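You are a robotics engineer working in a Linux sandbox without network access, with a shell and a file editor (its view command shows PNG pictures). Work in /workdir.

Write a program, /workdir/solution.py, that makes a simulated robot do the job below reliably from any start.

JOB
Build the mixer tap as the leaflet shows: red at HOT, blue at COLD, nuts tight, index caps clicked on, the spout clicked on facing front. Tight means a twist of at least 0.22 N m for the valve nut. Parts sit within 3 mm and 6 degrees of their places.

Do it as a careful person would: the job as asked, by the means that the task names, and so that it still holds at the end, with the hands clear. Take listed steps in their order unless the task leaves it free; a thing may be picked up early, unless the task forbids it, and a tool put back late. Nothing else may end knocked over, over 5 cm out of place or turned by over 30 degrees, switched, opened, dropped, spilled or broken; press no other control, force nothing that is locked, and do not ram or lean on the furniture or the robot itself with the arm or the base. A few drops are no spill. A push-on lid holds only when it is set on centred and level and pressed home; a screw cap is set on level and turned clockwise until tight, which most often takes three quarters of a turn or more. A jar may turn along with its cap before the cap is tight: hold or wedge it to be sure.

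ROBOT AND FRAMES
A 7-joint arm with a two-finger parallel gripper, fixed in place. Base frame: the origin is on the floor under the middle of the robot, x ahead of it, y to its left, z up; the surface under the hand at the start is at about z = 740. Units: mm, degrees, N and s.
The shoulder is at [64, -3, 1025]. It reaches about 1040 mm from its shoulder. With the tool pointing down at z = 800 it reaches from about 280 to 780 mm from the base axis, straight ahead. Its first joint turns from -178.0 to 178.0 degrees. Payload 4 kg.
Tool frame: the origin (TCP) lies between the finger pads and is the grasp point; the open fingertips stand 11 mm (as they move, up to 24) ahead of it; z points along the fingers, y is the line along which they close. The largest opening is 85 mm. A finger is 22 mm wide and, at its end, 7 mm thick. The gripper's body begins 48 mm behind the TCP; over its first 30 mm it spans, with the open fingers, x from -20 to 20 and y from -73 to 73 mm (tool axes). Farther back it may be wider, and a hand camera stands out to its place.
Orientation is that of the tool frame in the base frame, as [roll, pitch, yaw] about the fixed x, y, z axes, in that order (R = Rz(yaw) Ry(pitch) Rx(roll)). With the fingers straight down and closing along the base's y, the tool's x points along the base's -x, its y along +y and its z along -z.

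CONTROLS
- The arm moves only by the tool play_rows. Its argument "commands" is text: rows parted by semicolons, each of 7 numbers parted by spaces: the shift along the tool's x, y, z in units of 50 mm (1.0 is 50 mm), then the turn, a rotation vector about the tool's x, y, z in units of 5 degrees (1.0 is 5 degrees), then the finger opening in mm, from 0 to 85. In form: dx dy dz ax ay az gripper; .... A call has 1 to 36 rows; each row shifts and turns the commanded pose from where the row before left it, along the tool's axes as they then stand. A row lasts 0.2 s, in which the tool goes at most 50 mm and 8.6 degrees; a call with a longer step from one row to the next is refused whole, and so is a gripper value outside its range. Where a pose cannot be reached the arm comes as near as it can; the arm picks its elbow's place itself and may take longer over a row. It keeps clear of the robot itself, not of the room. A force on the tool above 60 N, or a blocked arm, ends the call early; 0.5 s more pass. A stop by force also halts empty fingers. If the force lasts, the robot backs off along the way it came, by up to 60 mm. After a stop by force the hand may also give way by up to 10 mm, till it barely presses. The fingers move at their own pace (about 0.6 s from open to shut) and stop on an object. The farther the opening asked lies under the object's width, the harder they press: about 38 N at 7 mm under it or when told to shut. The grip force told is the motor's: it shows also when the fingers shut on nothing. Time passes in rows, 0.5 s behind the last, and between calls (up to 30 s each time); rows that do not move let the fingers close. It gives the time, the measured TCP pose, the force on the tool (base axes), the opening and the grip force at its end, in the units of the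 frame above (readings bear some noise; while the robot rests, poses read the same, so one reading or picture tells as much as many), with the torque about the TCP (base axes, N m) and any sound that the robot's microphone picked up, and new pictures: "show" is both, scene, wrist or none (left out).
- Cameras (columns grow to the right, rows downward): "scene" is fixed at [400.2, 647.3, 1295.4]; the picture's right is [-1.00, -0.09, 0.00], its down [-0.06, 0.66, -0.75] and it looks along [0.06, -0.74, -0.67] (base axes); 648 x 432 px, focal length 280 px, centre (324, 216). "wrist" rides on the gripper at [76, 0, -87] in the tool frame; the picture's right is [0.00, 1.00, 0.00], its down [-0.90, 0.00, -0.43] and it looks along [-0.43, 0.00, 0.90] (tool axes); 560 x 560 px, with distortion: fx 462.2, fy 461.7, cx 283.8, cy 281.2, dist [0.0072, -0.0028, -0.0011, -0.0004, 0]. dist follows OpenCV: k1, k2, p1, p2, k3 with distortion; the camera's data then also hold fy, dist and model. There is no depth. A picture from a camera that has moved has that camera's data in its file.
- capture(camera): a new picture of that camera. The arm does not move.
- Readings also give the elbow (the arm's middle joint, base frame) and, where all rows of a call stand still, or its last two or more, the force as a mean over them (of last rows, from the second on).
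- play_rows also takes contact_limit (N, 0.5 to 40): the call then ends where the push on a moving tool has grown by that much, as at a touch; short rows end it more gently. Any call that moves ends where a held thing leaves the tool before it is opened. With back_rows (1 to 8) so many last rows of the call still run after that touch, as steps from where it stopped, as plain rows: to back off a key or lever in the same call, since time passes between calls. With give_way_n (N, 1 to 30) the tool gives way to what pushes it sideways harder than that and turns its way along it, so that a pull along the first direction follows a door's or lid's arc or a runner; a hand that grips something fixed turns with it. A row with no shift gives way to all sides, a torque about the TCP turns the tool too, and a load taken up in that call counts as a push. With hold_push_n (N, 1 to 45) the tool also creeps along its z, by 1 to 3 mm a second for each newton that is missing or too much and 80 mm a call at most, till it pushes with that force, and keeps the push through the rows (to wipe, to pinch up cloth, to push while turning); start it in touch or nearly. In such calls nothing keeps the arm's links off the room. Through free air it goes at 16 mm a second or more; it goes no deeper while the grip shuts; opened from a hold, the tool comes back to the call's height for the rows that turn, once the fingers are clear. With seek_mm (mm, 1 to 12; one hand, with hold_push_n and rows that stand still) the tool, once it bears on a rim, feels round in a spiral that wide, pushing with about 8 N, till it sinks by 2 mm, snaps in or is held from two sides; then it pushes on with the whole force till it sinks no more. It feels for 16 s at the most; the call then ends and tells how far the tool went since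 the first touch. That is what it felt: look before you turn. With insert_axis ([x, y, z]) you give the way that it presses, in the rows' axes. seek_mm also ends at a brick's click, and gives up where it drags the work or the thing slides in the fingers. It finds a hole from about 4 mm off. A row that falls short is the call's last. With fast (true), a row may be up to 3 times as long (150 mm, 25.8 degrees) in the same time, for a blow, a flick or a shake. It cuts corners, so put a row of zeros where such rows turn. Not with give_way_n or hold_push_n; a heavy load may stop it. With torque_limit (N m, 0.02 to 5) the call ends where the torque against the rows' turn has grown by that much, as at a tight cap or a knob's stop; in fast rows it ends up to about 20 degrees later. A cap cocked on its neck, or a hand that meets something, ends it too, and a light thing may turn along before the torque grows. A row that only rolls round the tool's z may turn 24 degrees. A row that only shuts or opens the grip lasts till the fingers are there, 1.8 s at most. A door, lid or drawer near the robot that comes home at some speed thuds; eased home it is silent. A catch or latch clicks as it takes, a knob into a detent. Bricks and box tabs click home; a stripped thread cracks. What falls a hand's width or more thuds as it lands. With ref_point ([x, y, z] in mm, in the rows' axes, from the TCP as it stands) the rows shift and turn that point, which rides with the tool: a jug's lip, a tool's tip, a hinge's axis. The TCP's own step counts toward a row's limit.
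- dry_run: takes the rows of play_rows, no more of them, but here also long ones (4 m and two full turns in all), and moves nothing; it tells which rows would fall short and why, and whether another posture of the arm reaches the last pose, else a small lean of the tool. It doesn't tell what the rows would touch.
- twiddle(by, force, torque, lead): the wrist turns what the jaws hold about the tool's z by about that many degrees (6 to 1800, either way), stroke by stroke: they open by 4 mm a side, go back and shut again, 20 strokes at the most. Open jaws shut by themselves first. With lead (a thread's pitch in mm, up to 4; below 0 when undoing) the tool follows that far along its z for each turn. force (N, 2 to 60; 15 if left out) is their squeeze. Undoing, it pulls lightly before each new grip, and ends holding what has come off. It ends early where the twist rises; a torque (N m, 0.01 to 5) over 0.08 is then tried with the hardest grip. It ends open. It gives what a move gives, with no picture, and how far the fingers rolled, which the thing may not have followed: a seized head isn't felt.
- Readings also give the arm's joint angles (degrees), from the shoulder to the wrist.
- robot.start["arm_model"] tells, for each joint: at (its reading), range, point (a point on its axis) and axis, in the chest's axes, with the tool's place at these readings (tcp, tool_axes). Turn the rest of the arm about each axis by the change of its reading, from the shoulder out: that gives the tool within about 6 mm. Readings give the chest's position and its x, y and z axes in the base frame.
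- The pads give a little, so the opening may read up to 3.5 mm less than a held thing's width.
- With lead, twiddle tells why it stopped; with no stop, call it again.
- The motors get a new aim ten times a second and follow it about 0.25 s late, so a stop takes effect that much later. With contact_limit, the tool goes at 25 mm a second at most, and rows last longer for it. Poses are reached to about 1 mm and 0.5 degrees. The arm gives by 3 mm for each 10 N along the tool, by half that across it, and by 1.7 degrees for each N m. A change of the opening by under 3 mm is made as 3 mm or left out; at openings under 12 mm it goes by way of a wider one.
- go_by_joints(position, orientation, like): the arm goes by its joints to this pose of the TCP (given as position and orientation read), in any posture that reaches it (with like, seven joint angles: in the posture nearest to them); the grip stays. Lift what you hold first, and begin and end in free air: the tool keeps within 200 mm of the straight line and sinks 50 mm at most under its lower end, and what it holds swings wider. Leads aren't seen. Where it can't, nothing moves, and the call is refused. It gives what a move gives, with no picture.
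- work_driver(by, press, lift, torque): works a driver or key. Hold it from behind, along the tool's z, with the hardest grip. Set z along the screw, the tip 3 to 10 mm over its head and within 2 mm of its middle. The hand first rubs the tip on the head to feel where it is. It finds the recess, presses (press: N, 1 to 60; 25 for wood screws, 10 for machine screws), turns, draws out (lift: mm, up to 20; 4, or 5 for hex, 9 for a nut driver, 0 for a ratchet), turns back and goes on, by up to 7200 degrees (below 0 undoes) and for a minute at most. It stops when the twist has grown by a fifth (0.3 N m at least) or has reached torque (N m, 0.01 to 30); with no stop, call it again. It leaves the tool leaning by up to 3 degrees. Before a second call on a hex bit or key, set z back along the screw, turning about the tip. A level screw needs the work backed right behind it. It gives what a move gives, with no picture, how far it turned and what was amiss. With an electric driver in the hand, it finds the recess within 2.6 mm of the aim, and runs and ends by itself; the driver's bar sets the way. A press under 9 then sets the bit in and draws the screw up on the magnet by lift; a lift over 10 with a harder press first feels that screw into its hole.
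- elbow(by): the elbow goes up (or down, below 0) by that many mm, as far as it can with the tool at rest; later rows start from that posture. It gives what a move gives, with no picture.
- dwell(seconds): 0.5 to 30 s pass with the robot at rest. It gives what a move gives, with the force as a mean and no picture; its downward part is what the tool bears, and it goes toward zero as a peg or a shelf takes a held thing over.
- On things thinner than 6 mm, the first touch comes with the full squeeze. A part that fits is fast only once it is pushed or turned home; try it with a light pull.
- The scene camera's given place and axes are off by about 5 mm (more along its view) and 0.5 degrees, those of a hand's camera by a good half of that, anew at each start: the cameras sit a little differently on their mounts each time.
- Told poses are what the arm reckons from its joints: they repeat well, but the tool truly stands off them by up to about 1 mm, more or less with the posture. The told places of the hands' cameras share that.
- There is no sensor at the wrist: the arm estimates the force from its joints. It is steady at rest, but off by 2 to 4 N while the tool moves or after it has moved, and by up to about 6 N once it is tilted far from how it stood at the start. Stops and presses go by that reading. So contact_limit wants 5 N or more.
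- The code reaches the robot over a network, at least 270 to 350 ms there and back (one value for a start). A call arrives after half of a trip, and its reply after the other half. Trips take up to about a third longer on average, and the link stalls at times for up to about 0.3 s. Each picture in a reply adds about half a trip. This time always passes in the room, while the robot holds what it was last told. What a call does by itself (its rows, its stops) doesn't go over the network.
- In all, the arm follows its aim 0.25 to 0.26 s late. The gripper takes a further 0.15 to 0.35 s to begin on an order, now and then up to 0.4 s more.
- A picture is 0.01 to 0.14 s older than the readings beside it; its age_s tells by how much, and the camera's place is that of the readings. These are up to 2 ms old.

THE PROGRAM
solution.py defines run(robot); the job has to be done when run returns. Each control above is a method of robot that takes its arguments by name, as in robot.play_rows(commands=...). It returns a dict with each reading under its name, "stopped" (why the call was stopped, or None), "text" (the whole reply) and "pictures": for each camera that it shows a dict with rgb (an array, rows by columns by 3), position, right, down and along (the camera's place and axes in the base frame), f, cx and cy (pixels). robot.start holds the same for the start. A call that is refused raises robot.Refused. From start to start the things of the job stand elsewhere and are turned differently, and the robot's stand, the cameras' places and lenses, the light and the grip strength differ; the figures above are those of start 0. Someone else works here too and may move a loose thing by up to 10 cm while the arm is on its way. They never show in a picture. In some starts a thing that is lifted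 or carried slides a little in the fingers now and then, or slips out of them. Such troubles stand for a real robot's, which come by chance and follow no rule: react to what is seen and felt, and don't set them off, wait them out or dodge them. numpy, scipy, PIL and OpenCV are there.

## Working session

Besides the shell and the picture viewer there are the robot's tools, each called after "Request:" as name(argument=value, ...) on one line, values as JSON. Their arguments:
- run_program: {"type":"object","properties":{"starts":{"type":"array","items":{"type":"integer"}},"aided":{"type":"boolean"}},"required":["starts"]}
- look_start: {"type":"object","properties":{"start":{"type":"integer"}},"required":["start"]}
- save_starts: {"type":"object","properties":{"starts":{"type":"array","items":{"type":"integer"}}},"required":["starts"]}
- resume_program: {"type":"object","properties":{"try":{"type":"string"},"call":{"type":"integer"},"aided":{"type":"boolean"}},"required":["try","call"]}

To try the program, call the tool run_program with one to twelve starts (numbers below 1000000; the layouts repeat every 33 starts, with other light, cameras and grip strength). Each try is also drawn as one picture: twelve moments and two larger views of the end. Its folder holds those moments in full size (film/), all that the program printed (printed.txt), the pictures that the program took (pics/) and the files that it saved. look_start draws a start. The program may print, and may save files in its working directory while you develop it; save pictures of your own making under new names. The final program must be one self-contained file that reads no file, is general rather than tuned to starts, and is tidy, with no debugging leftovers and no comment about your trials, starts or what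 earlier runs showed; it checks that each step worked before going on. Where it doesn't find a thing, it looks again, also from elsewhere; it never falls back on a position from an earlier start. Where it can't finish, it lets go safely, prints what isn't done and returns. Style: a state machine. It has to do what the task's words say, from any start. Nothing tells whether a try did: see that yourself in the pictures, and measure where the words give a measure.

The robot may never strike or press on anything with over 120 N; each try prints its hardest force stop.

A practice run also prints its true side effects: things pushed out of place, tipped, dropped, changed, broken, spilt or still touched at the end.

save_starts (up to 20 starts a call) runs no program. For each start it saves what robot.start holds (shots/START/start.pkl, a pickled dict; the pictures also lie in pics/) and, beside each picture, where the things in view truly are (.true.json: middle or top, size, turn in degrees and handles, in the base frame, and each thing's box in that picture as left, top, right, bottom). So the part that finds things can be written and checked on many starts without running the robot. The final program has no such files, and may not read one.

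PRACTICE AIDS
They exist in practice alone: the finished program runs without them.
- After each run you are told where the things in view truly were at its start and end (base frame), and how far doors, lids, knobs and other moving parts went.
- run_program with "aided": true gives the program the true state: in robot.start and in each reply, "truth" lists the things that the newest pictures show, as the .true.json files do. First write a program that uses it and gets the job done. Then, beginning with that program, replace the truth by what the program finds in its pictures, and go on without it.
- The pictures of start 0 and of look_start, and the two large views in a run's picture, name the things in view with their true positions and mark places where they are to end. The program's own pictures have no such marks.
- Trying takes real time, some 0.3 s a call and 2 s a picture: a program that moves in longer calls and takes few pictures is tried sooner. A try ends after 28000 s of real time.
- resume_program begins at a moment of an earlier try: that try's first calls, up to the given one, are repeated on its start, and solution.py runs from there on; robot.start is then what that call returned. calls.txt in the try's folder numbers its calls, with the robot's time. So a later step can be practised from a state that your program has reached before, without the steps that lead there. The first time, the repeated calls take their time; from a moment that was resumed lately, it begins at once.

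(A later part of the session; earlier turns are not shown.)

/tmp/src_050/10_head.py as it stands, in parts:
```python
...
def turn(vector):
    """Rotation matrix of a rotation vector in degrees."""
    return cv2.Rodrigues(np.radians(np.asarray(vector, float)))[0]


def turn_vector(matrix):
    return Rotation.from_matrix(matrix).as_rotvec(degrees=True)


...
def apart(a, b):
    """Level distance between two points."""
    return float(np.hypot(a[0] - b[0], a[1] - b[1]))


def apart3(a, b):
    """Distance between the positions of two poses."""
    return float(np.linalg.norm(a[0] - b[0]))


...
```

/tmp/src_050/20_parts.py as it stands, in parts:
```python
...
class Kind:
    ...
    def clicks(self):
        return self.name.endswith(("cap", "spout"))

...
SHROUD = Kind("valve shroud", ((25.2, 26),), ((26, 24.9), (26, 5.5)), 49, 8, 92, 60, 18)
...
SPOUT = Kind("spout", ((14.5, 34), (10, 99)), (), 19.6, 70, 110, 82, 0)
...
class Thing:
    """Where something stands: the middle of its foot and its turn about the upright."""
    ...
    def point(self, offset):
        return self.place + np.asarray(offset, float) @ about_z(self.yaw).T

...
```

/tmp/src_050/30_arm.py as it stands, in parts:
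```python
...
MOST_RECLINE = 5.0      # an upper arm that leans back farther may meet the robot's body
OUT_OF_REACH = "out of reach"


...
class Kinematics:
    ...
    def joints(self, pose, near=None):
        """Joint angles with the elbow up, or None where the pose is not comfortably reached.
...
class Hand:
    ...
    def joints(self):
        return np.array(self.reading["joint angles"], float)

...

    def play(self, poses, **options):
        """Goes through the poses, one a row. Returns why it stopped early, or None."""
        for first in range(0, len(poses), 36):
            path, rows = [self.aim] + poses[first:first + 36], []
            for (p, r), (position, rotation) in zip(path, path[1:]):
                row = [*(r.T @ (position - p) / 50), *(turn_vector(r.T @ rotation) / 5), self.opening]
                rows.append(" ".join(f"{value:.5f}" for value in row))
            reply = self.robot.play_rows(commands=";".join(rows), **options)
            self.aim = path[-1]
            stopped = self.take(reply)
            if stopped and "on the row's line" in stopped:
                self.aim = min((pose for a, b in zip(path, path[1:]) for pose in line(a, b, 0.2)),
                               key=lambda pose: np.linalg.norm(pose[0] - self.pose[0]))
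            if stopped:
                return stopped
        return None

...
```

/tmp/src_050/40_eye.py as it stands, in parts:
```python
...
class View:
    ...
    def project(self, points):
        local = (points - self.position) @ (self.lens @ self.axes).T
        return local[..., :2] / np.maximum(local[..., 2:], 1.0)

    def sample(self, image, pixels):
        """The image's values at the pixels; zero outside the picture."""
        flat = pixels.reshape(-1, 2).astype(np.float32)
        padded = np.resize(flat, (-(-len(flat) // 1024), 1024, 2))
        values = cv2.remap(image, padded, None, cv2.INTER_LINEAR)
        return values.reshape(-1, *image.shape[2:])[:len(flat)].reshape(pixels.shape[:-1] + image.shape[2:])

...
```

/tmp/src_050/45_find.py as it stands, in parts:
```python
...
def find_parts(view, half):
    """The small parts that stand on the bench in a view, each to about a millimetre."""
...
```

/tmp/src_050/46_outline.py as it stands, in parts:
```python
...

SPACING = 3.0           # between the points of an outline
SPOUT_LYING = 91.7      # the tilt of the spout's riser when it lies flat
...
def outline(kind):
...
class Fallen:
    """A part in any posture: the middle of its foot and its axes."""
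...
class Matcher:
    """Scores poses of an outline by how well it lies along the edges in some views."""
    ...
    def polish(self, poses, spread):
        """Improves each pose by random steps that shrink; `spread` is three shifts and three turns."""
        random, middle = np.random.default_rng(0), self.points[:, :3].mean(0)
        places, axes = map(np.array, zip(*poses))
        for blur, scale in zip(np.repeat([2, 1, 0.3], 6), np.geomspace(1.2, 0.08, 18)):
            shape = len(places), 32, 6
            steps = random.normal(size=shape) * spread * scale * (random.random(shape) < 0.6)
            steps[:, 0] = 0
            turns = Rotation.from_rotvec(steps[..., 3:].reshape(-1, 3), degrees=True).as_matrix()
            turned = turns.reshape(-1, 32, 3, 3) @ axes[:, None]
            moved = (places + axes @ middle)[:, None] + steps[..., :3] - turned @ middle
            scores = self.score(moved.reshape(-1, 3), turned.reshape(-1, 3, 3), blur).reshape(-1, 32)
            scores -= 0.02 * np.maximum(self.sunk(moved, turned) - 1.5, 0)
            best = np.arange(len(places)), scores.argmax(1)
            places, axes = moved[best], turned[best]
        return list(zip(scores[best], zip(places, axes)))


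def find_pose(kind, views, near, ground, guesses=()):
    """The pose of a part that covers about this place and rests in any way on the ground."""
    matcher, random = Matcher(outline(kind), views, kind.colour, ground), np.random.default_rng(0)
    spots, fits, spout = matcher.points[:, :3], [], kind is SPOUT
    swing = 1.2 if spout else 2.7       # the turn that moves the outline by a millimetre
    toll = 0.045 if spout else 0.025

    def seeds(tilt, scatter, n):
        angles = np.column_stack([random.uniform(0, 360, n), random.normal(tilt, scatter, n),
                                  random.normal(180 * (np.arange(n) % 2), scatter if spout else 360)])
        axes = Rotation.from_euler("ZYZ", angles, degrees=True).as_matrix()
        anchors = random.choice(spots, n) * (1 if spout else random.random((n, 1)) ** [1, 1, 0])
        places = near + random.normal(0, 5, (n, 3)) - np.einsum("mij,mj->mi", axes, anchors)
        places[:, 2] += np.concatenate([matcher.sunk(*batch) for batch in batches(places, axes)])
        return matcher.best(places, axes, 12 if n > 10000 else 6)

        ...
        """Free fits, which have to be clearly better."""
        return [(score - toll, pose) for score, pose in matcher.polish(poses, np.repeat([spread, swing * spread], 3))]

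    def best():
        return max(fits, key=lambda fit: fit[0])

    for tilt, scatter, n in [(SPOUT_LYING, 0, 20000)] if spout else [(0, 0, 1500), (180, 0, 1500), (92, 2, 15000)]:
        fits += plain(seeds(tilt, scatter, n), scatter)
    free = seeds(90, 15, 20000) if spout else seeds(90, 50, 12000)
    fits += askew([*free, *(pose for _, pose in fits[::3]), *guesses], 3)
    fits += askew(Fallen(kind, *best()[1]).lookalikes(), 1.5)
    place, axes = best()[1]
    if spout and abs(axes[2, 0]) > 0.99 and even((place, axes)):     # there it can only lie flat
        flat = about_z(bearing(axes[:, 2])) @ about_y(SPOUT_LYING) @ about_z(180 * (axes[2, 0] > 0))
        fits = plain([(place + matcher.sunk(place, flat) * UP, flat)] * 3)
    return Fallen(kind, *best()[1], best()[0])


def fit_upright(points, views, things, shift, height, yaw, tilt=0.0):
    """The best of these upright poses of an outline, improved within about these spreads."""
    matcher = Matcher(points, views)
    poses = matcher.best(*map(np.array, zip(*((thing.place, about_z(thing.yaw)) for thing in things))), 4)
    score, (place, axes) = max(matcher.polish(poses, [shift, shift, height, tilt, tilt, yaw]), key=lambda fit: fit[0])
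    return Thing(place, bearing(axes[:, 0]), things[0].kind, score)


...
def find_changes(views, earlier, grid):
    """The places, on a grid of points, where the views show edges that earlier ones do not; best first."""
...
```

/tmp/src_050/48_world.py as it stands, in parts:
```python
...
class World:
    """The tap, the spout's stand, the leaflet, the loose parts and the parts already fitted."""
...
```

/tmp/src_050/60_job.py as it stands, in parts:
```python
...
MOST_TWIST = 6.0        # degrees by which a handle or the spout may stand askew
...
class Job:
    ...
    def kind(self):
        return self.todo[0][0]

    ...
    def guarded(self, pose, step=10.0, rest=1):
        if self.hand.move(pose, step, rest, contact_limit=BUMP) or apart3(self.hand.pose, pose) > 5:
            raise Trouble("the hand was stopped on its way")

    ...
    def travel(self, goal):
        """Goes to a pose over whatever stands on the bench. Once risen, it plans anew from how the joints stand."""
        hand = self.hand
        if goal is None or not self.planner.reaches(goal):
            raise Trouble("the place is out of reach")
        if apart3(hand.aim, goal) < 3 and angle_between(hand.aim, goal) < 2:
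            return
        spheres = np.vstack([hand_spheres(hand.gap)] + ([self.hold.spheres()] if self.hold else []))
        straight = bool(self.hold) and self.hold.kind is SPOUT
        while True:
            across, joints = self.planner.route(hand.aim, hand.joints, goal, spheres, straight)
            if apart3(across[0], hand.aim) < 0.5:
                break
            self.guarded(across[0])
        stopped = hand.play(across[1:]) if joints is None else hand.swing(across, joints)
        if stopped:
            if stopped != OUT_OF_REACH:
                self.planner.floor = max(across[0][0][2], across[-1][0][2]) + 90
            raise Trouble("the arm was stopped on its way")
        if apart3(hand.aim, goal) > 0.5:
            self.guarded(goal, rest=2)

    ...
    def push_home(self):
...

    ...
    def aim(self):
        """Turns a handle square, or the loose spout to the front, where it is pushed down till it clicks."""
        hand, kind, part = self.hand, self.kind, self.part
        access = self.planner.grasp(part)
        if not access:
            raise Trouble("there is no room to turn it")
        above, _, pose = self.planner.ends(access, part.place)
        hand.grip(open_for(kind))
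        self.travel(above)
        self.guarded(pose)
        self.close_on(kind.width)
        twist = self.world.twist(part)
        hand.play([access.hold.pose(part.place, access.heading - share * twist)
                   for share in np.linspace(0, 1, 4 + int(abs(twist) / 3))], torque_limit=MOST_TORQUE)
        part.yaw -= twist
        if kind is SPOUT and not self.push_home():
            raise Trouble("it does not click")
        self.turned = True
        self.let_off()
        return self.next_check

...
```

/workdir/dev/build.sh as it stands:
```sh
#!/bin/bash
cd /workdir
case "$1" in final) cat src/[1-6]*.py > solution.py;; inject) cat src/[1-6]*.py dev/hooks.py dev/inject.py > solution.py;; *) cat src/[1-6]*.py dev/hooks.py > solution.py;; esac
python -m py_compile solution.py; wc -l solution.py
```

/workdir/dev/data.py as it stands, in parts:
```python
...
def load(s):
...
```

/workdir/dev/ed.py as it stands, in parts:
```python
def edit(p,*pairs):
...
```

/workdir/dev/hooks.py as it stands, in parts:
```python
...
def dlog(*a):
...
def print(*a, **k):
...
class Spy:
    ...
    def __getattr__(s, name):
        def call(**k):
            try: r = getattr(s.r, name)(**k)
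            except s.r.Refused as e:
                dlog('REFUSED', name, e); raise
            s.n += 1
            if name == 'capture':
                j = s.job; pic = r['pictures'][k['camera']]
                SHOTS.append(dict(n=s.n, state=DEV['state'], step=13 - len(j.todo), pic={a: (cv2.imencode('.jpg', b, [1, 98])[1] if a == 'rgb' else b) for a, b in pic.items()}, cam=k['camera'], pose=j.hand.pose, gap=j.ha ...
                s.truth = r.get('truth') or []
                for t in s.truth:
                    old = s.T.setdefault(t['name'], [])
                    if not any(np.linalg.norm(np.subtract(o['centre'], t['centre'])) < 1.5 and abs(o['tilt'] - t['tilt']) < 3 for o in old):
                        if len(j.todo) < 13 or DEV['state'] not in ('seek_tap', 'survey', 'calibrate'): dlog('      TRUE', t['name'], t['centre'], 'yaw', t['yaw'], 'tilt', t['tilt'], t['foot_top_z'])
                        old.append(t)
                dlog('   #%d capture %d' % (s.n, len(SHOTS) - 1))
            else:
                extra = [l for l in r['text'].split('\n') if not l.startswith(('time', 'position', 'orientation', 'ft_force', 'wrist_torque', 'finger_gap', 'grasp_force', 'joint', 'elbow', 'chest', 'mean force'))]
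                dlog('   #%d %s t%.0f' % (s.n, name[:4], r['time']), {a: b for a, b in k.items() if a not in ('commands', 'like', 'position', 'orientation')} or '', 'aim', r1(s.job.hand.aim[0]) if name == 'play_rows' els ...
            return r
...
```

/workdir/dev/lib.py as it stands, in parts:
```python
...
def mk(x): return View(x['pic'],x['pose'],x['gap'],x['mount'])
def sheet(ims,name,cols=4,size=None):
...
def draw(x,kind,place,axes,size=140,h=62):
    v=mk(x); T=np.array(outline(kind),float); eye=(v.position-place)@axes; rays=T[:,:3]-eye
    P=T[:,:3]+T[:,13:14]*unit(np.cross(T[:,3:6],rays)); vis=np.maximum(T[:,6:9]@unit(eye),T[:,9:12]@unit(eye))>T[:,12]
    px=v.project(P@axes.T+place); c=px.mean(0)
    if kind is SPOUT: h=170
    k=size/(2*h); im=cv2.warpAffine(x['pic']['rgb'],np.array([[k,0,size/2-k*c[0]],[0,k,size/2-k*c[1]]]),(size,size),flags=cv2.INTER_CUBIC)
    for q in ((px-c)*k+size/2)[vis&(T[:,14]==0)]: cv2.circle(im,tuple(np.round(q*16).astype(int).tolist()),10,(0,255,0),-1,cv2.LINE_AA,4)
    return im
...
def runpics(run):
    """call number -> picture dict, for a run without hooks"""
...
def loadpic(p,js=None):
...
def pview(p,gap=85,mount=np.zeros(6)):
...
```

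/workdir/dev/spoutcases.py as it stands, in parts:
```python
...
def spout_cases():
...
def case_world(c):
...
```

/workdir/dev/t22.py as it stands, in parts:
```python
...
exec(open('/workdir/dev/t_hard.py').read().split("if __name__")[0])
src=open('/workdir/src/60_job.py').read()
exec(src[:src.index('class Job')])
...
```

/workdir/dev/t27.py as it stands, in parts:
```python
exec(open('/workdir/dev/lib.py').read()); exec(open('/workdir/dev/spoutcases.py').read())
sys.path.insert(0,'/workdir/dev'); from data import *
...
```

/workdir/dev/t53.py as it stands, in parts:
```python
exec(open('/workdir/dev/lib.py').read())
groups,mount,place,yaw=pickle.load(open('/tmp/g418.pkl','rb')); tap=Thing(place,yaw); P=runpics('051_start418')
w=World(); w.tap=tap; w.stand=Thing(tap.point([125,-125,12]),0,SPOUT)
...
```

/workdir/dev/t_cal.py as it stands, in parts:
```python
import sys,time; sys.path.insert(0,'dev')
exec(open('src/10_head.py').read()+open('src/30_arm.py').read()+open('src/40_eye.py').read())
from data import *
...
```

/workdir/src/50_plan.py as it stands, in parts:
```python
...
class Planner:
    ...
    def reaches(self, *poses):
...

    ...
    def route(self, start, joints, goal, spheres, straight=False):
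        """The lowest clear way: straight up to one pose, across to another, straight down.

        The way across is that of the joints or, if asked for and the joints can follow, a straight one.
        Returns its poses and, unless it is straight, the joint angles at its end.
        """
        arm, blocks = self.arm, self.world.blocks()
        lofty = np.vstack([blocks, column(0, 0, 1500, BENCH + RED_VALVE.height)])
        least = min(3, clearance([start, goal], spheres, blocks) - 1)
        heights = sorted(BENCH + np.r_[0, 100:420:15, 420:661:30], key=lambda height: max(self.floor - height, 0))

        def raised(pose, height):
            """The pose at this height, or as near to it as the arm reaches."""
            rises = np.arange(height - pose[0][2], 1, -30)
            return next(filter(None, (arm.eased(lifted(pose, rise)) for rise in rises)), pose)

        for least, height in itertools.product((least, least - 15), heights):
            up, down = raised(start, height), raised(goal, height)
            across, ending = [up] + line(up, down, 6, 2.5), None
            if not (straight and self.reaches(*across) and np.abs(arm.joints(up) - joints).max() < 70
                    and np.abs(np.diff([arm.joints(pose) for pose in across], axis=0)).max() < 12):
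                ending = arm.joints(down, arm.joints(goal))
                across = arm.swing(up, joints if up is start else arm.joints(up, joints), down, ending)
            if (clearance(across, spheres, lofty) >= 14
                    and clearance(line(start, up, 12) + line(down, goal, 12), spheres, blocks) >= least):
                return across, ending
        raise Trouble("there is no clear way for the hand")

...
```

```bash
cd /workdir && export OMP_NUM_THREADS=1 OPENBLAS_NUM_THREADS=1 && sed -n 30,50p dev/spoutcases.py; cat > dev/t54.py <<'E'
exec(open('/workdir/dev/lib.py').read()); exec(open('/workdir/dev/spoutcases.py').read())
src=open('/workdir/src/46_outline.py').read(); fp=src[src.index('def find_pose'):src.index('def fit_upright')]
fp=fp.replace('np.random.default_rng(0)','RANDOM'); RANDOM=np.random.default_rng(5)
if sys.argv[1]=='new': fp=fp.replace('seeds(90, 15, 20000) if spout','seeds(90, 15, 20000) + seeds(60, 40, 30000) if spout')
exec(fp)
groups,mount,place,yaw=pickle.load(open('/tmp/g418.pkl','rb')); P=runpics('051_start418')
w=World(); w.tap=Thing(place,yaw); w.stand=Thing(w.tap.point([125,-125,12]),0,SPOUT)
true=Fallen(SPOUT,*pickle.load(open('/tmp/true418_0.pkl','rb')))
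ks=[k for k in sorted(P) if 586<k<640][:18]; views=[pview(P[k],85,mount) for k in ks]
first=[k for k in sorted(P) if k<60]; earlier=[pview(P[min(first,key=lambda j:np.linalg.norm(np.array(loadpic(P[j])['position'])-v.told[0]))],85,mount) for v in views]
grid=w.tap.point([[(x,y,10) for x in range(-400,421,3)] for y in range(-860,861,3)])
for pl in find_changes(views,earlier,grid)[:6]:
    nearest=sorted([v for v in views if v.sample(v.clear,v.project(pl))],key=lambda v:apart(v.position,pl))[:3]
    s=''
    for r in range(2):
        f=find_pose(SPOUT,nearest,pl,w.ground); s+='  %.3f off %.0f'%(f.score,np.linalg.norm(f.foot-true.foot))
    print(pl.round(),s,flush=True)
s=''
for r in range(4):
    f=find_pose(SPOUT,[pview(P[k],85,mount) for k in groups[-1]],true.waist,w.ground); s+='  %.3f off %.0f'%(f.score,np.linalg.norm(f.foot-true.foot))
print('close',s)
t0=time.time(); s=''
for c in spout_cases():
    for x in c['shots']:
        if x['pic']['rgb'].ndim<3: x['pic']['rgb']=cv2.imdecode(x['pic']['rgb'],1)
    f=find_pose(SPOUT,[mk(x) for x in c['shots']],c['near'],case_world(c).ground)
    s+=' %.0f/%.2f'%(np.linalg.norm(f.foot+f.axes@[0,59,86]-c['truth']['centre']),f.score)
print(s,time.time()-t0)
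E
python dev/t54.py old > /tmp/a.txt 2>&1 & python dev/t54.py new > /tmp/b.txt 2>&1; wait; cat /tmp/a.txt /tmp/b.txt
```

```text
    w.fitted=[w.seated(k,st) for k,st in STEPS[:12]]
    return w
def case_views(c):
    for x in c['shots']:
        if x['pic']['rgb'].ndim!=3: x['pic']['rgb']=cv2.imdecode(x['pic']['rgb'],1)
    return [mk(x) for x in c['shots']]
Still running in the background as job /tmp/bash_jobs.1000/98f5fefb9afa (pid 9207).
```

```bash
cd /workdir && cat /tmp/a.txt /tmp/b.txt
```

```text
[676.  75. 749.]   -0.079 off 70  -0.063 off 10
[559.  21. 749.]   -0.074 off 68  -0.079 off 168
[610. -66. 749.]   -0.057 off 82  -0.049 off 93
[ 724. -102.  749.]   -0.072 off 202  -0.076 off 182
[530. 117. 749.]   -0.066 off 264  -0.059 off 214
[676.  75. 749.]   0.041 off 7  0.044 off 7
[559.  21. 749.]   -0.014 off 28  0.041 off 7
[610. -66. 749.]   -0.028 off 226  -0.057 off 71
[ 724. -102.  749.]   -0.058 off 188  -0.058 off 188
[530. 117. 749.]   -0.029 off 239  -0.046 off 232
```

```bash
cd /workdir && python - <<'E'
exec(open('/workdir/dev/ed.py').read())
edit('src/30_arm.py',
('''    def play(self, poses, **options):
        """Goes through the poses, one a row. Returns why it stopped early, or None."""
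        for first in range(0, len(poses), 36):
            path, rows = [self.aim] + poses[first:first + 36], []
            for (p, r), (position, rotation) in zip(path, path[1:]):
                row = [*(r.T @ (position - p) / 50), *(turn_vector(r.T @ rotation) / 5), self.opening]
                rows.append(" ".join(f"{value:.5f}" for value in row))
            reply = self.robot.play_rows(commands=";".join(rows), **options)
''','''    def rows(self, path):
        """The commands that lead along a path of poses."""
        rows = [(*(r.T @ (position - p) / 50), *(turn_vector(r.T @ rotation) / 5), self.opening)
                for (p, r), (position, rotation) in zip(path, path[1:])]
        return ";".join(" ".join(f"{value:.5f}" for value in row) for row in rows)

    def can_follow(self, poses):
        """Whether the arm, as it stands, would get through these poses."""
        path = [self.aim] + poses[::-(len(poses) // MOST_ROWS + 1)][::-1]
        return "fall short" not in self.robot.dry_run(commands=self.rows(path))["text"]

    def play(self, poses, **options):
        """Goes through the poses, one a row. Returns why it stopped early, or None."""
        for first in range(0, len(poses), MOST_ROWS):
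            path = [self.aim] + poses[first:first + MOST_ROWS]
            reply = self.robot.play_rows(commands=self.rows(path), **options)
'''),
('''OUT_OF_REACH = "out of reach"
''','''MOST_ROWS = 36          # in one call
OUT_OF_REACH = "out of reach"
'''))
edit('src/50_plan.py',
('''            if not (straight and self.reaches(*across) and np.abs(arm.joints(up) - joints).max() < 70
''','''            if not (straight and self.reaches(*across)
'''))
edit('src/60_job.py',
('''            if apart3(across[0], hand.aim) < 0.5:
                break
            self.guarded(across[0])
''','''            if apart3(across[0], hand.aim) > 0.5:
                self.guarded(across[0])
            elif joints is None and not hand.can_follow(across):
                straight = False
            else:
                break
'''),
('''        """Turns a handle square, or the loose spout to the front, where it is pushed down till it clicks."""
''','''        """Turns a handle square, or the loose spout to the front, where it is pushed down till it clicks.

        As the click locks the spout, it is looked at once more after a wide turn.
        """
'''),
('''        if kind is SPOUT and not self.push_home():
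''','''        if kind is SPOUT and (self.turned or abs(twist) < MOST_TWIST) and not self.push_home():
'''))
edit('src/46_outline.py',
('''    free = seeds(90, 15, 20000) if spout else seeds(90, 50, 12000)
''','''    free = seeds(90, 15, 20000) + seeds(60, 40, 30000) if spout else seeds(90, 50, 12000)
'''),
('''    matcher, random = Matcher(outline(kind), views, kind.colour, ground), np.random.default_rng(0)
''','''    matcher = Matcher(outline(kind), views, kind.colour, ground)
'''),
('''        angles = np.column_stack([random.uniform(0, 360, n), random.normal(tilt, scatter, n),
                                  random.normal(180 * (np.arange(n) % 2), scatter if spout else 360)])
''','''        angles = np.column_stack([RANDOM.uniform(0, 360, n), RANDOM.normal(tilt, scatter, n),
                                  RANDOM.normal(180 * (np.arange(n) % 2), scatter if spout else 360)])
'''),
('''        anchors = random.choice(spots, n) * (1 if spout else random.random((n, 1)) ** [1, 1, 0])
        places = near + random.normal(0, 5, (n, 3))''','''        anchors = RANDOM.choice(spots, n) * (1 if spout else RANDOM.random((n, 1)) ** [1, 1, 0])
        places = near + RANDOM.normal(0, 5, (n, 3))'''),
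('''        random, middle = np.random.default_rng(0), self.points[:, :3].mean(0)
''','''        middle = self.points[:, :3].mean(0)
'''),
('''random.normal(size=shape) * spread * scale * (random.random(shape) < 0.6)''','''RANDOM.normal(size=shape) * spread * scale * (RANDOM.random(shape) < 0.6)'''),
('''SPACING = 3.0 ''','''RANDOM = np.random.default_rng(0)
SPACING = 3.0 '''))
edit('dev/hooks.py',
('''            s.n += 1
''','''            s.n += 1
            if name == 'dry_run': dlog('   dry', r['text'][:200]); return r
'''))
E
grep -n "random" src/*.py; awk '$2>640 && $2<760' runs/051_start424/calls.txt | awk '{printf "%s:%s:%s  ", $1,$2,substr($4,1,4)}'
```

```text
src/46_outline.py:5:RANDOM = np.random.default_rng(0)
src/46_outline.py:159:        """Improves each pose by random steps that shrink; `spread` is three shifts and three turns."""
src/46_outline.py:164:            steps = RANDOM.normal(size=shape) * spread * scale * (RANDOM.random(shape) < 0.6)
src/46_outline.py:187:        anchors = RANDOM.choice(spots, n) * (1 if spout else RANDOM.random((n, 1)) ** [1, 1, 0])
277:640.1:capt  278:642.8:go_b  279:643.1:capt  280:666.5:play  281:675.1:go_b  282:675.4:capt  283:679.5:go_b  284:679.8:capt  285:682.4:play  286:690.5:go_b  287:698.5:go_b  288:700.3:play  289:700.6:capt  290:705.5:go_b  291:705.8:capt  292:712.6:play  293:720.5:go_b  294:722.7:play  295:723.0:capt  296:725.7:play  297:728.5:play  298:730.6:play  299:731.6:play  300:734.0:play  301:739.8:play  302:741.9:go_b  303:744.0:play  304:752.0:play  305:754.2:play  306:755.4:play  307:757.0:play  308:759.8:play  
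```

```bash
cd /workdir && tail -2 /tmp/a.txt; tail -2 /tmp/b.txt; export OMP_NUM_THREADS=1; awk '$2>520 && $2<600' runs/051_start424/calls.txt | awk '{printf "%s:%s:%s  ", $1,$2,substr($4,1,4)}'; python - <<'E'
exec(open('/workdir/dev/lib.py').read())
P=runpics('051_start424'); ks=sorted(P)
k=[a for a,b in zip(ks,ks[1:]) if 150<a<280]
print(k)
E
```

```text
close   -0.062 off 112  -0.065 off 195  0.043 off 7  0.009 off 21
 2/0.15 19/0.09 2/0.23 1/0.18 1/0.21 1/0.23 2/0.18 3/0.22 2/0.22 1/0.19 2/0.22 3/0.23 2/0.11 2/0.11 3/0.27 4/0.18 2/0.19 2/0.19 2/0.16 4/0.23 1/0.16 3/0.17 2/0.18 2/0.19 3/0.18 1/0.21 2/0.21 1/0.20 3/0.21 4/0.22 4/0.15 2/0.22 2/0.16 2/0.17 1/0.16 1/0.20 5/0.12 2/0.21 2/0.21 2/0.23 2/0.24 2/0.23 1/0.24 2/0.25 2/0.27 4/0.11 3/0.21 2/0.29 2/0.22 2/0.21 2/0.08 5/0.11 3/0.20 4/0.17 5/0.12 2/0.17 482.1929335594177
close   0.043 off 8  0.044 off 7  0.044 off 7  0.043 off 9
 3/0.15 3/0.10 2/0.22 2/0.19 1/0.21 1/0.23 1/0.18 3/0.22 2/0.22 1/0.19 2/0.22 3/0.23 2/0.11 2/0.11 2/0.26 4/0.18 2/0.15 2/0.19 2/0.16 3/0.22 1/0.16 2/0.17 2/0.18 2/0.19 2/0.22 2/0.22 2/0.21 1/0.20 4/0.22 4/0.22 4/0.15 2/0.22 3/0.16 2/0.17 1/0.16 1/0.20 4/0.12 3/0.21 2/0.21 2/0.24 2/0.24 2/0.23 1/0.24 2/0.27 2/0.27 3/0.11 4/0.21 2/0.29 2/0.21 2/0.21 3/0.08 5/0.11 3/0.20 4/0.17 7/0.12 2/0.17 760.3751735687256
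213:520.6:play  214:522.9:play  215:524.3:play  216:525.7:play  217:527.1:play  218:529.4:play  219:530.5:play  220:532.1:play  221:533.3:play  222:534.9:play  223:538.1:play  224:539.7:play  225:541.1:play  226:543.7:play  227:545.2:play  228:546.9:play  229:551.8:go_b  230:553.9:play  231:555.5:play  232:558.4:play  233:561.3:play  234:563.7:play  235:566.2:play  236:568.6:go_b  237:568.9:capt  238:571.5:play  239:574.2:play  240:575.4:play  241:577.6:play  242:579.2:play  243:581.7:go_b  244:582.0:capt  245:584.2:go_b  246:584.5:capt  247:587.3:go_b  248:587.6:capt  249:590.3:go_b  250:590.6:capt  251:594.0:go_b  252:594.3:capt  253:596.4:go_b  254:596.7:capt  255:599.4:go_b  256:599.7:capt  [172, 237, 244, 246, 248, 250, 252, 254, 256, 258, 260, 262, 264, 266, 268, 270, 272, 274, 277, 279]
```

```bash
cd /workdir && export OMP_NUM_THREADS=1 && python - <<'E'
exec(open('/workdir/dev/lib.py').read())
P=runpics('051_start424')
for k in (237,246,248,295):
    v=pview(P[k]); print(k,[(p.kind.name,p.place[:2].round().tolist()) for p in find_parts(v,200) if p.kind is SHROUD])
sheet([loadpic(P[k])['rgb'] for k in (237,246,295)],'s424',3,420)
E
```

```text
237 [('valve shroud', [471.0, 84.0])]
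246 []
248 [('valve shroud', [486.0, 141.0]), ('valve shroud', [612.0, -18.0])]
295 [('valve shroud', [486.0, 144.0])]
```

```bash
cd /workdir && dev/build.sh
```

```text
2177 solution.py
```

Request:
run_program(starts=[418,333,422,352,366,362,369,349,350,351])

```text
start 418: the program ran to its end; ended at 1201 s after 457 calls; force stops 0; side effects: none; picture: runs/054_start418/film.png
truly, at the start (base frame, mm): red valve middle [434.0, 25.0, 771.0], turned -114.0 degrees; valve shroud middle [701.0, 226.0, 753.0], turned 115.0 degrees; cross handle middle [719.0, 89.0, 750.0], turned -161.0 degrees; blue valve middle [555.0, -335.0, 771.0], turned -133.0 degrees; valve shroud middle [705.0, -257.0, 753.0], turned 129.0 degrees; cross handle middle [474.0, -123.0, 750.0], turned -148.0 degrees; bearing ring middle [688.0, 321.0, 744.0], turned 175.0 degrees; spout collar middle [817.0, -142.0, 747.0], turned -118.0 degrees; valve nut middle [579.0, 225.0, 748.0], turned -98.0 degrees; red index cap middle [522.0, 248.0, 747.0], turned -97.0 degrees; valve nut middle [601.0, -173.0, 748.0], turned -94.0 degrees; blue index cap middle [448.0, -247.0, 747.0], turned -106.0 degrees; swan neck spout middle [725.0, -46.0, 838.0], turned 180.0 degrees
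truly, at the end (base frame, mm): valve shroud middle [600.0, 110.0, 813.0], turned 127.0 degrees; cross handle middle [601.0, 110.0, 836.0], turned -180.0 degrees; valve shroud middle [600.0, -70.0, 813.0], turned 124.0 degrees; cross handle middle [601.0, -70.0, 836.0], turned -180.0 degrees; spout collar middle [600.0, 19.0, 815.0], turned -67.0 degrees; red index cap middle [600.0, 110.0, 855.0], turned -113.0 degrees; blue index cap middle [600.0, -70.0, 855.0], turned -81.0 degrees; swan neck spout middle [541.0, 20.0, 908.0], turned -90.0 degrees
calls 457 sim 1200.8 real 877 0 calls 457 sim 1200.8 real 877

start 333: the program ran to its end; ended at 1899 s after 694 calls; force stops 0; side effects: none; picture: runs/054_start333/film.png
truly, at the start (base frame, mm): red valve middle [725.0, 232.0, 771.0], turned -68.0 degrees; valve shroud middle [686.0, 91.0, 753.0], turned 38.0 degrees; cross handle middle [436.0, 100.0, 750.0], turned 149.0 degrees; blue valve middle [738.0, -179.0, 771.0], turned 77.0 degrees; valve shroud middle [421.0, 10.0, 753.0], turned 159.0 degrees; cross handle middle [629.0, -274.0, 750.0], turned 68.0 degrees; bearing ring middle [493.0, 359.0, 744.0], turned -134.0 degrees; spout collar middle [729.0, -341.0, 747.0], turned -12.0 degrees; valve nut middle [554.0, 223.0, 748.0], turned -93.0 degrees; red index cap middle [607.0, 238.0, 747.0], turned -113.0 degrees; valve nut middle [556.0, -185.0, 748.0], turned -79.0 degrees; blue index cap middle [663.0, -195.0, 747.0], turned 99.0 degrees; swan neck spout middle [725.0, -46.0, 838.0], turned -180.0 degrees
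truly, at the end (base frame, mm): valve shroud middle [600.0, 111.0, 813.0], turned 75.0 degrees; cross handle middle [600.0, 111.0, 836.0], turned -180.0 degrees; valve shroud middle [600.0, -69.0, 813.0], turned 107.0 degrees; cross handle middle [600.0, -69.0, 836.0], turned -180.0 degrees; spout collar middle [600.0, 20.0, 815.0], turned 69.0 degrees; red index cap middle [600.0, 110.0, 855.0], turned -125.0 degrees; blue index cap middle [600.0, -70.0, 855.0], turned 109.0 degrees; swan neck spout middle [541.0, 20.0, 908.0], turned -90.0 degrees
calls 693 sim 1898.3 real 1323 0 calls 693 sim 1898.3 real 1323

start 422: the program ran to its end; ended at 1179 s after 456 calls; force stops 0; side effects: none; picture: runs/054_start422/film.png
truly, at the start (base frame, mm): red valve middle [701.0, 115.0, 771.0], turned -176.0 degrees; valve shroud middle [354.0, 83.0, 753.0], turned 170.0 degrees; cross handle middle [648.0, 298.0, 750.0], turned -173.0 degrees; blue valve middle [493.0, -349.0, 771.0], turned -102.0 degrees; valve shroud middle [487.0, -92.0, 753.0], turned -131.0 degrees; cross handle middle [571.0, -450.0, 750.0], turned -55.0 degrees; bearing ring middle [766.0, 7.0, 744.0], turned -97.0 degrees; spout collar middle [809.0, -286.0, 747.0], turned -50.0 degrees; valve nut middle [499.0, 145.0, 748.0], turned 172.0 degrees; red index cap middle [503.0, 70.0, 747.0], turned 177.0 degrees; valve nut middle [679.0, -289.0, 748.0], turned -81.0 degrees; blue index cap middle [595.0, -323.0, 747.0], turned 81.0 degrees; swan neck spout middle [725.0, -146.0, 838.0], turned -180.0 degrees
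truly, at the end (base frame, mm): valve shroud middle [600.0, 10.0, 813.0], turned -176.0 degrees; cross handle middle [600.0, 10.0, 836.0], turned -180.0 degrees; valve shroud middle [600.0, -169.0, 813.0], turned -143.0 degrees; cross handle middle [600.0, -169.0, 836.0], turned -90.0 degrees; spout collar middle [600.0, -79.0, 815.0], turned -96.0 degrees; red index cap middle [600.0, 10.0, 855.0], turned 169.0 degrees; blue index cap middle [600.0, -170.0, 855.0], turned 95.0 degrees; swan neck spout middle [541.0, -80.0, 908.0], turned -90.0 degrees
calls 456 sim 1178.6 real 824 0 calls 456 sim 1178.6 real 824

start 352: the program ran to its end; ended at 3086 s after 1045 calls; force stops 0; side effects: none; picture: runs/054_start352/film.png
truly, at the start (base frame, mm): red valve middle [434.0, 25.0, 771.0], turned -114.0 degrees; valve shroud middle [701.0, 226.0, 753.0], turned 115.0 degrees; cross handle middle [719.0, 89.0, 750.0], turned -161.0 degrees; blue valve middle [555.0, -335.0, 771.0], turned -133.0 degrees; valve shroud middle [705.0, -257.0, 753.0], turned 129.0 degrees; cross handle middle [474.0, -123.0, 750.0], turned -148.0 degrees; bearing ring middle [688.0, 321.0, 744.0], turned 175.0 degrees; spout collar middle [817.0, -142.0, 747.0], turned -118.0 degrees; valve nut middle [579.0, 225.0, 748.0], turned -98.0 degrees; red index cap middle [522.0, 248.0, 747.0], turned -97.0 degrees; valve nut middle [601.0, -173.0, 748.0], turned -94.0 degrees; blue index cap middle [448.0, -247.0, 747.0], turned -106.0 degrees; swan neck spout middle [725.0, -46.0, 838.0], turned 180.0 degrees
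truly, at the end (base frame, mm): valve shroud middle [600.0, 110.0, 813.0], turned 126.0 degrees; cross handle middle [601.0, 110.0, 836.0], turned -180.0 degrees; valve shroud middle [601.0, -70.0, 813.0], turned -39.0 degrees; cross handle middle [601.0, -70.0, 836.0], turned 180.0 degrees; spout collar middle [599.0, 19.0, 815.0], turned -52.0 degrees; red index cap middle [600.0, 110.0, 855.0], turned -109.0 degrees; blue index cap middle [600.0, -70.0, 855.0], turned -80.0 degrees; swan neck spout middle [541.0, 20.0, 908.0], turned -90.0 degrees
calls 1043 sim 3085.5 real 2422 0 calls 1043 sim 3085.5 real 2422

start 366: the program ran to its end; ended at 1309 s after 514 calls; force stops 0; side effects: none; picture: runs/054_start366/film.png
truly, at the start (base frame, mm): red valve middle [725.0, 232.0, 771.0], turned -68.0 degrees; valve shroud middle [686.0, 91.0, 753.0], turned 38.0 degrees; cross handle middle [436.0, 100.0, 750.0], turned 149.0 degrees; blue valve middle [738.0, -179.0, 771.0], turned 77.0 degrees; valve shroud middle [421.0, 10.0, 753.0], turned 159.0 degrees; cross handle middle [629.0, -274.0, 750.0], turned 68.0 degrees; bearing ring middle [493.0, 359.0, 744.0], turned -134.0 degrees; spout collar middle [729.0, -341.0, 747.0], turned -12.0 degrees; valve nut middle [554.0, 223.0, 748.0], turned -93.0 degrees; red index cap middle [607.0, 238.0, 747.0], turned -113.0 degrees; valve nut middle [556.0, -185.0, 748.0], turned -79.0 degrees; blue index cap middle [663.0, -195.0, 747.0], turned 99.0 degrees; swan neck spout middle [725.0, -46.0, 838.0], turned -180.0 degrees
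truly, at the end (base frame, mm): valve shroud middle [600.0, 111.0, 813.0], turned 75.0 degrees; cross handle middle [601.0, 111.0, 836.0], turned 180.0 degrees; valve shroud middle [600.0, -69.0, 813.0], turned 148.0 degrees; cross handle middle [601.0, -69.0, 836.0], turned 90.0 degrees; spout collar middle [600.0, 21.0, 815.0], turned 70.0 degrees; red index cap middle [600.0, 110.0, 855.0], turned -124.0 degrees; blue index cap middle [601.0, -70.0, 855.0], turned 109.0 degrees; swan neck spout middle [541.0, 20.0, 908.0], turned -90.0 degrees
calls 514 sim 1309.2 real 944 0 calls 514 sim 1309.2 real 944

start 362: the program ran to its end; ended at 1189 s after 461 calls; force stops 0; side effects: none; picture: runs/054_start362/film.png
truly, at the start (base frame, mm): red valve middle [107.0, -684.0, 771.0], turned 86.0 degrees; valve shroud middle [214.0, -671.0, 753.0], turned 9.0 degrees; cross handle middle [224.0, -357.0, 750.0], turned 165.0 degrees; blue valve middle [168.0, -443.0, 771.0], turned 52.0 degrees; valve shroud middle [-75.0, -448.0, 753.0], turned -93.0 degrees; cross handle middle [-262.0, -401.0, 750.0], turned 81.0 degrees; bearing ring middle [306.0, -656.0, 744.0], turned 138.0 degrees; spout collar middle [10.0, -459.0, 747.0], turned -180.0 degrees; valve nut middle [297.0, -589.0, 748.0], turned -158.0 degrees; red index cap middle [367.0, -530.0, 747.0], turned 13.0 degrees; valve nut middle [-167.0, -647.0, 748.0], turned -79.0 degrees; blue index cap middle [-190.0, -447.0, 747.0], turned 120.0 degrees; swan neck spout middle [4.0, -675.0, 838.0], turned 90.0 degrees
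truly, at the end (base frame, mm): valve shroud middle [160.0, -550.0, 813.0], turned -104.0 degrees; cross handle middle [160.0, -550.0, 836.0], turned 180.0 degrees; valve shroud middle [-20.0, -550.0, 813.0], turned -98.0 degrees; cross handle middle [-20.0, -550.0, 836.0], turned 90.0 degrees; spout collar middle [69.0, -550.0, 815.0], turned -127.0 degrees; red index cap middle [160.0, -549.0, 855.0], turned -7.0 degrees; blue index cap middle [-20.0, -550.0, 855.0], turned 141.0 degrees; swan neck spout middle [70.0, -491.0, 908.0], turned 180.0 degrees
calls 461 sim 1188.4 real 831 0 calls 461 sim 1188.4 real 831

start 369: the program ran to its end; ended at 1432 s after 544 calls; force stops 0; side effects: none; picture: runs/054_start369/film.png
truly, at the start (base frame, mm): red valve middle [279.0, -645.0, 771.0], turned -46.0 degrees; valve shroud middle [223.0, -446.0, 753.0], turned 120.0 degrees; cross handle middle [48.0, -428.0, 750.0], turned 14.0 degrees; blue valve middle [24.0, -339.0, 771.0], turned 94.0 degrees; valve shroud middle [-25.0, -779.0, 753.0], turned 53.0 degrees; cross handle middle [-146.0, -723.0, 750.0], turned -157.0 degrees; bearing ring middle [474.0, -688.0, 744.0], turned 171.0 degrees; spout collar middle [-255.0, -513.0, 747.0], turned -58.0 degrees; valve nut middle [331.0, -493.0, 748.0], turned 5.0 degrees; red index cap middle [393.0, -438.0, 747.0], turned 117.0 degrees; valve nut middle [-88.0, -460.0, 748.0], turned -163.0 degrees; blue index cap middle [-155.0, -525.0, 747.0], turned 160.0 degrees; swan neck spout middle [54.0, -675.0, 838.0], turned 90.0 degrees
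truly, at the end (base frame, mm): valve shroud middle [210.0, -550.0, 813.0], turned 129.0 degrees; cross handle middle [210.0, -550.0, 836.0], turned 0.0 degrees; valve shroud middle [30.0, -550.0, 813.0], turned 56.0 degrees; cross handle middle [31.0, -550.0, 836.0], turned -180.0 degrees; spout collar middle [120.0, -550.0, 815.0], turned 25.0 degrees; red index cap middle [210.0, -550.0, 855.0], turned 95.0 degrees; blue index cap middle [30.0, -550.0, 855.0], turned 179.0 degrees; swan neck spout middle [120.0, -491.0, 908.0], turned 180.0 degrees
calls 544 sim 1431.8 real 1004 0 calls 544 sim 1431.8 real 1004

start 349: the program ran to its end; ended at 1366 s after 532 calls; force stops 0; side effects: none; picture: runs/054_start349/film.png
truly, at the start (base frame, mm): red valve middle [653.0, 303.0, 771.0], turned -117.0 degrees; valve shroud middle [652.0, 137.0, 753.0], turned -176.0 degrees; cross handle middle [424.0, 339.0, 750.0], turned 12.0 degrees; blue valve middle [669.0, -250.0, 771.0], turned -35.0 degrees; valve shroud middle [843.0, -95.0, 753.0], turned -79.0 degrees; cross handle middle [380.0, -213.0, 750.0], turned 144.0 degrees; bearing ring middle [444.0, 61.0, 744.0], turned 114.0 degrees; spout collar middle [828.0, 8.0, 747.0], turned 148.0 degrees; valve nut middle [670.0, 205.0, 748.0], turned -105.0 degrees; red index cap middle [513.0, 330.0, 747.0], turned -18.0 degrees; valve nut middle [652.0, -130.0, 748.0], turned -68.0 degrees; blue index cap middle [517.0, -173.0, 747.0], turned 102.0 degrees; swan neck spout middle [675.0, 4.0, 838.0], turned 180.0 degrees; leaflet middle [847.0, 310.0, 873.0], turned -85.0 degrees
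truly, at the end (base frame, mm): valve shroud middle [551.0, 160.0, 813.0], turned 72.0 degrees; cross handle middle [551.0, 159.0, 836.0], turned 0.0 degrees; valve shroud middle [550.0, -21.0, 813.0], turned -56.0 degrees; cross handle middle [551.0, -21.0, 836.0], turned 90.0 degrees; spout collar middle [550.0, 69.0, 815.0], turned -165.0 degrees; red index cap middle [550.0, 160.0, 855.0], turned -37.0 degrees; blue index cap middle [550.0, -21.0, 855.0], turned 120.0 degrees; swan neck spout middle [491.0, 70.0, 908.0], turned -90.0 degrees
calls 532 sim 1366.2 real 950 0 calls 532 sim 1366.2 real 950

start 350: the program ran to its end; ended at 1389 s after 528 calls; force stops 0; side effects: none; picture: runs/054_start350/film.png
truly, at the start (base frame, mm): red valve middle [467.0, 111.0, 771.0], turned -139.0 degrees; valve shroud middle [702.0, 397.0, 753.0], turned 34.0 degrees; cross handle middle [434.0, 506.0, 750.0], turned 119.0 degrees; blue valve middle [804.0, -28.0, 771.0], turned -127.0 degrees; valve shroud middle [426.0, -97.0, 753.0], turned 58.0 degrees; cross handle middle [650.0, -163.0, 750.0], turned 60.0 degrees; bearing ring middle [463.0, 309.0, 744.0], turned -146.0 degrees; spout collar middle [489.0, -4.0, 747.0], turned 128.0 degrees; valve nut middle [620.0, 441.0, 748.0], turned -156.0 degrees; red index cap middle [603.0, 378.0, 747.0], turned -58.0 degrees; valve nut middle [646.0, -73.0, 748.0], turned -114.0 degrees; blue index cap middle [667.0, -9.0, 747.0], turned -85.0 degrees; swan neck spout middle [725.0, 104.0, 838.0], turned 180.0 degrees
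truly, at the end (base frame, mm): valve shroud middle [599.0, 259.0, 813.0], turned 34.0 degrees; cross handle middle [600.0, 260.0, 836.0], turned 90.0 degrees; valve shroud middle [599.0, 80.0, 813.0], turned 101.0 degrees; cross handle middle [599.0, 80.0, 836.0], turned 90.0 degrees; spout collar middle [600.0, 169.0, 815.0], turned -176.0 degrees; red index cap middle [600.0, 260.0, 855.0], turned -67.0 degrees; blue index cap middle [600.0, 80.0, 855.0], turned 9.0 degrees; swan neck spout middle [541.0, 170.0, 908.0], turned -90.0 degrees
calls 528 sim 1388.4 real 961 0 calls 528 sim 1388.4 real 961

start 351: the program ran to its end; ended at 1340 s after 516 calls; force stops 0; side effects: none; picture: runs/054_start351/film.png
truly, at the start (base frame, mm): red valve middle [728.0, 300.0, 771.0], turned 165.0 degrees; valve shroud middle [705.0, 226.0, 753.0], turned 118.0 degrees; cross handle middle [449.0, 105.0, 750.0], turned -62.0 degrees; blue valve middle [424.0, -133.0, 771.0], turned 35.0 degrees; valve shroud middle [813.0, 5.0, 753.0], turned 154.0 degrees; cross handle middle [548.0, -304.0, 750.0], turned 3.0 degrees; bearing ring middle [632.0, 309.0, 744.0], turned -170.0 degrees; spout collar middle [698.0, -295.0, 747.0], turned 44.0 degrees; valve nut middle [490.0, 240.0, 748.0], turned -98.0 degrees; red index cap middle [515.0, 345.0, 747.0], turned -96.0 degrees; valve nut middle [605.0, -129.0, 748.0], turned -106.0 degrees; blue index cap middle [546.0, -206.0, 747.0], turned -97.0 degrees; swan neck spout middle [725.0, 4.0, 838.0], turned 180.0 degrees
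truly, at the end (base frame, mm): valve shroud middle [601.0, 160.0, 813.0], turned 108.0 degrees; cross handle middle [600.0, 159.0, 836.0], turned 0.0 degrees; valve shroud middle [599.0, -21.0, 813.0], turned 147.0 degrees; cross handle middle [599.0, -21.0, 836.0], turned 0.0 degrees; spout collar middle [600.0, 69.0, 815.0], turned 122.0 degrees; red index cap middle [600.0, 159.0, 855.0], turned -116.0 degrees; blue index cap middle [600.0, -20.0, 856.0], turned -76.0 degrees; swan neck spout middle [541.0, 70.0, 908.0], turned -90.0 degrees
calls 516 sim 1339.7 real 971 0 calls 516 sim 1339.7 real 971
```

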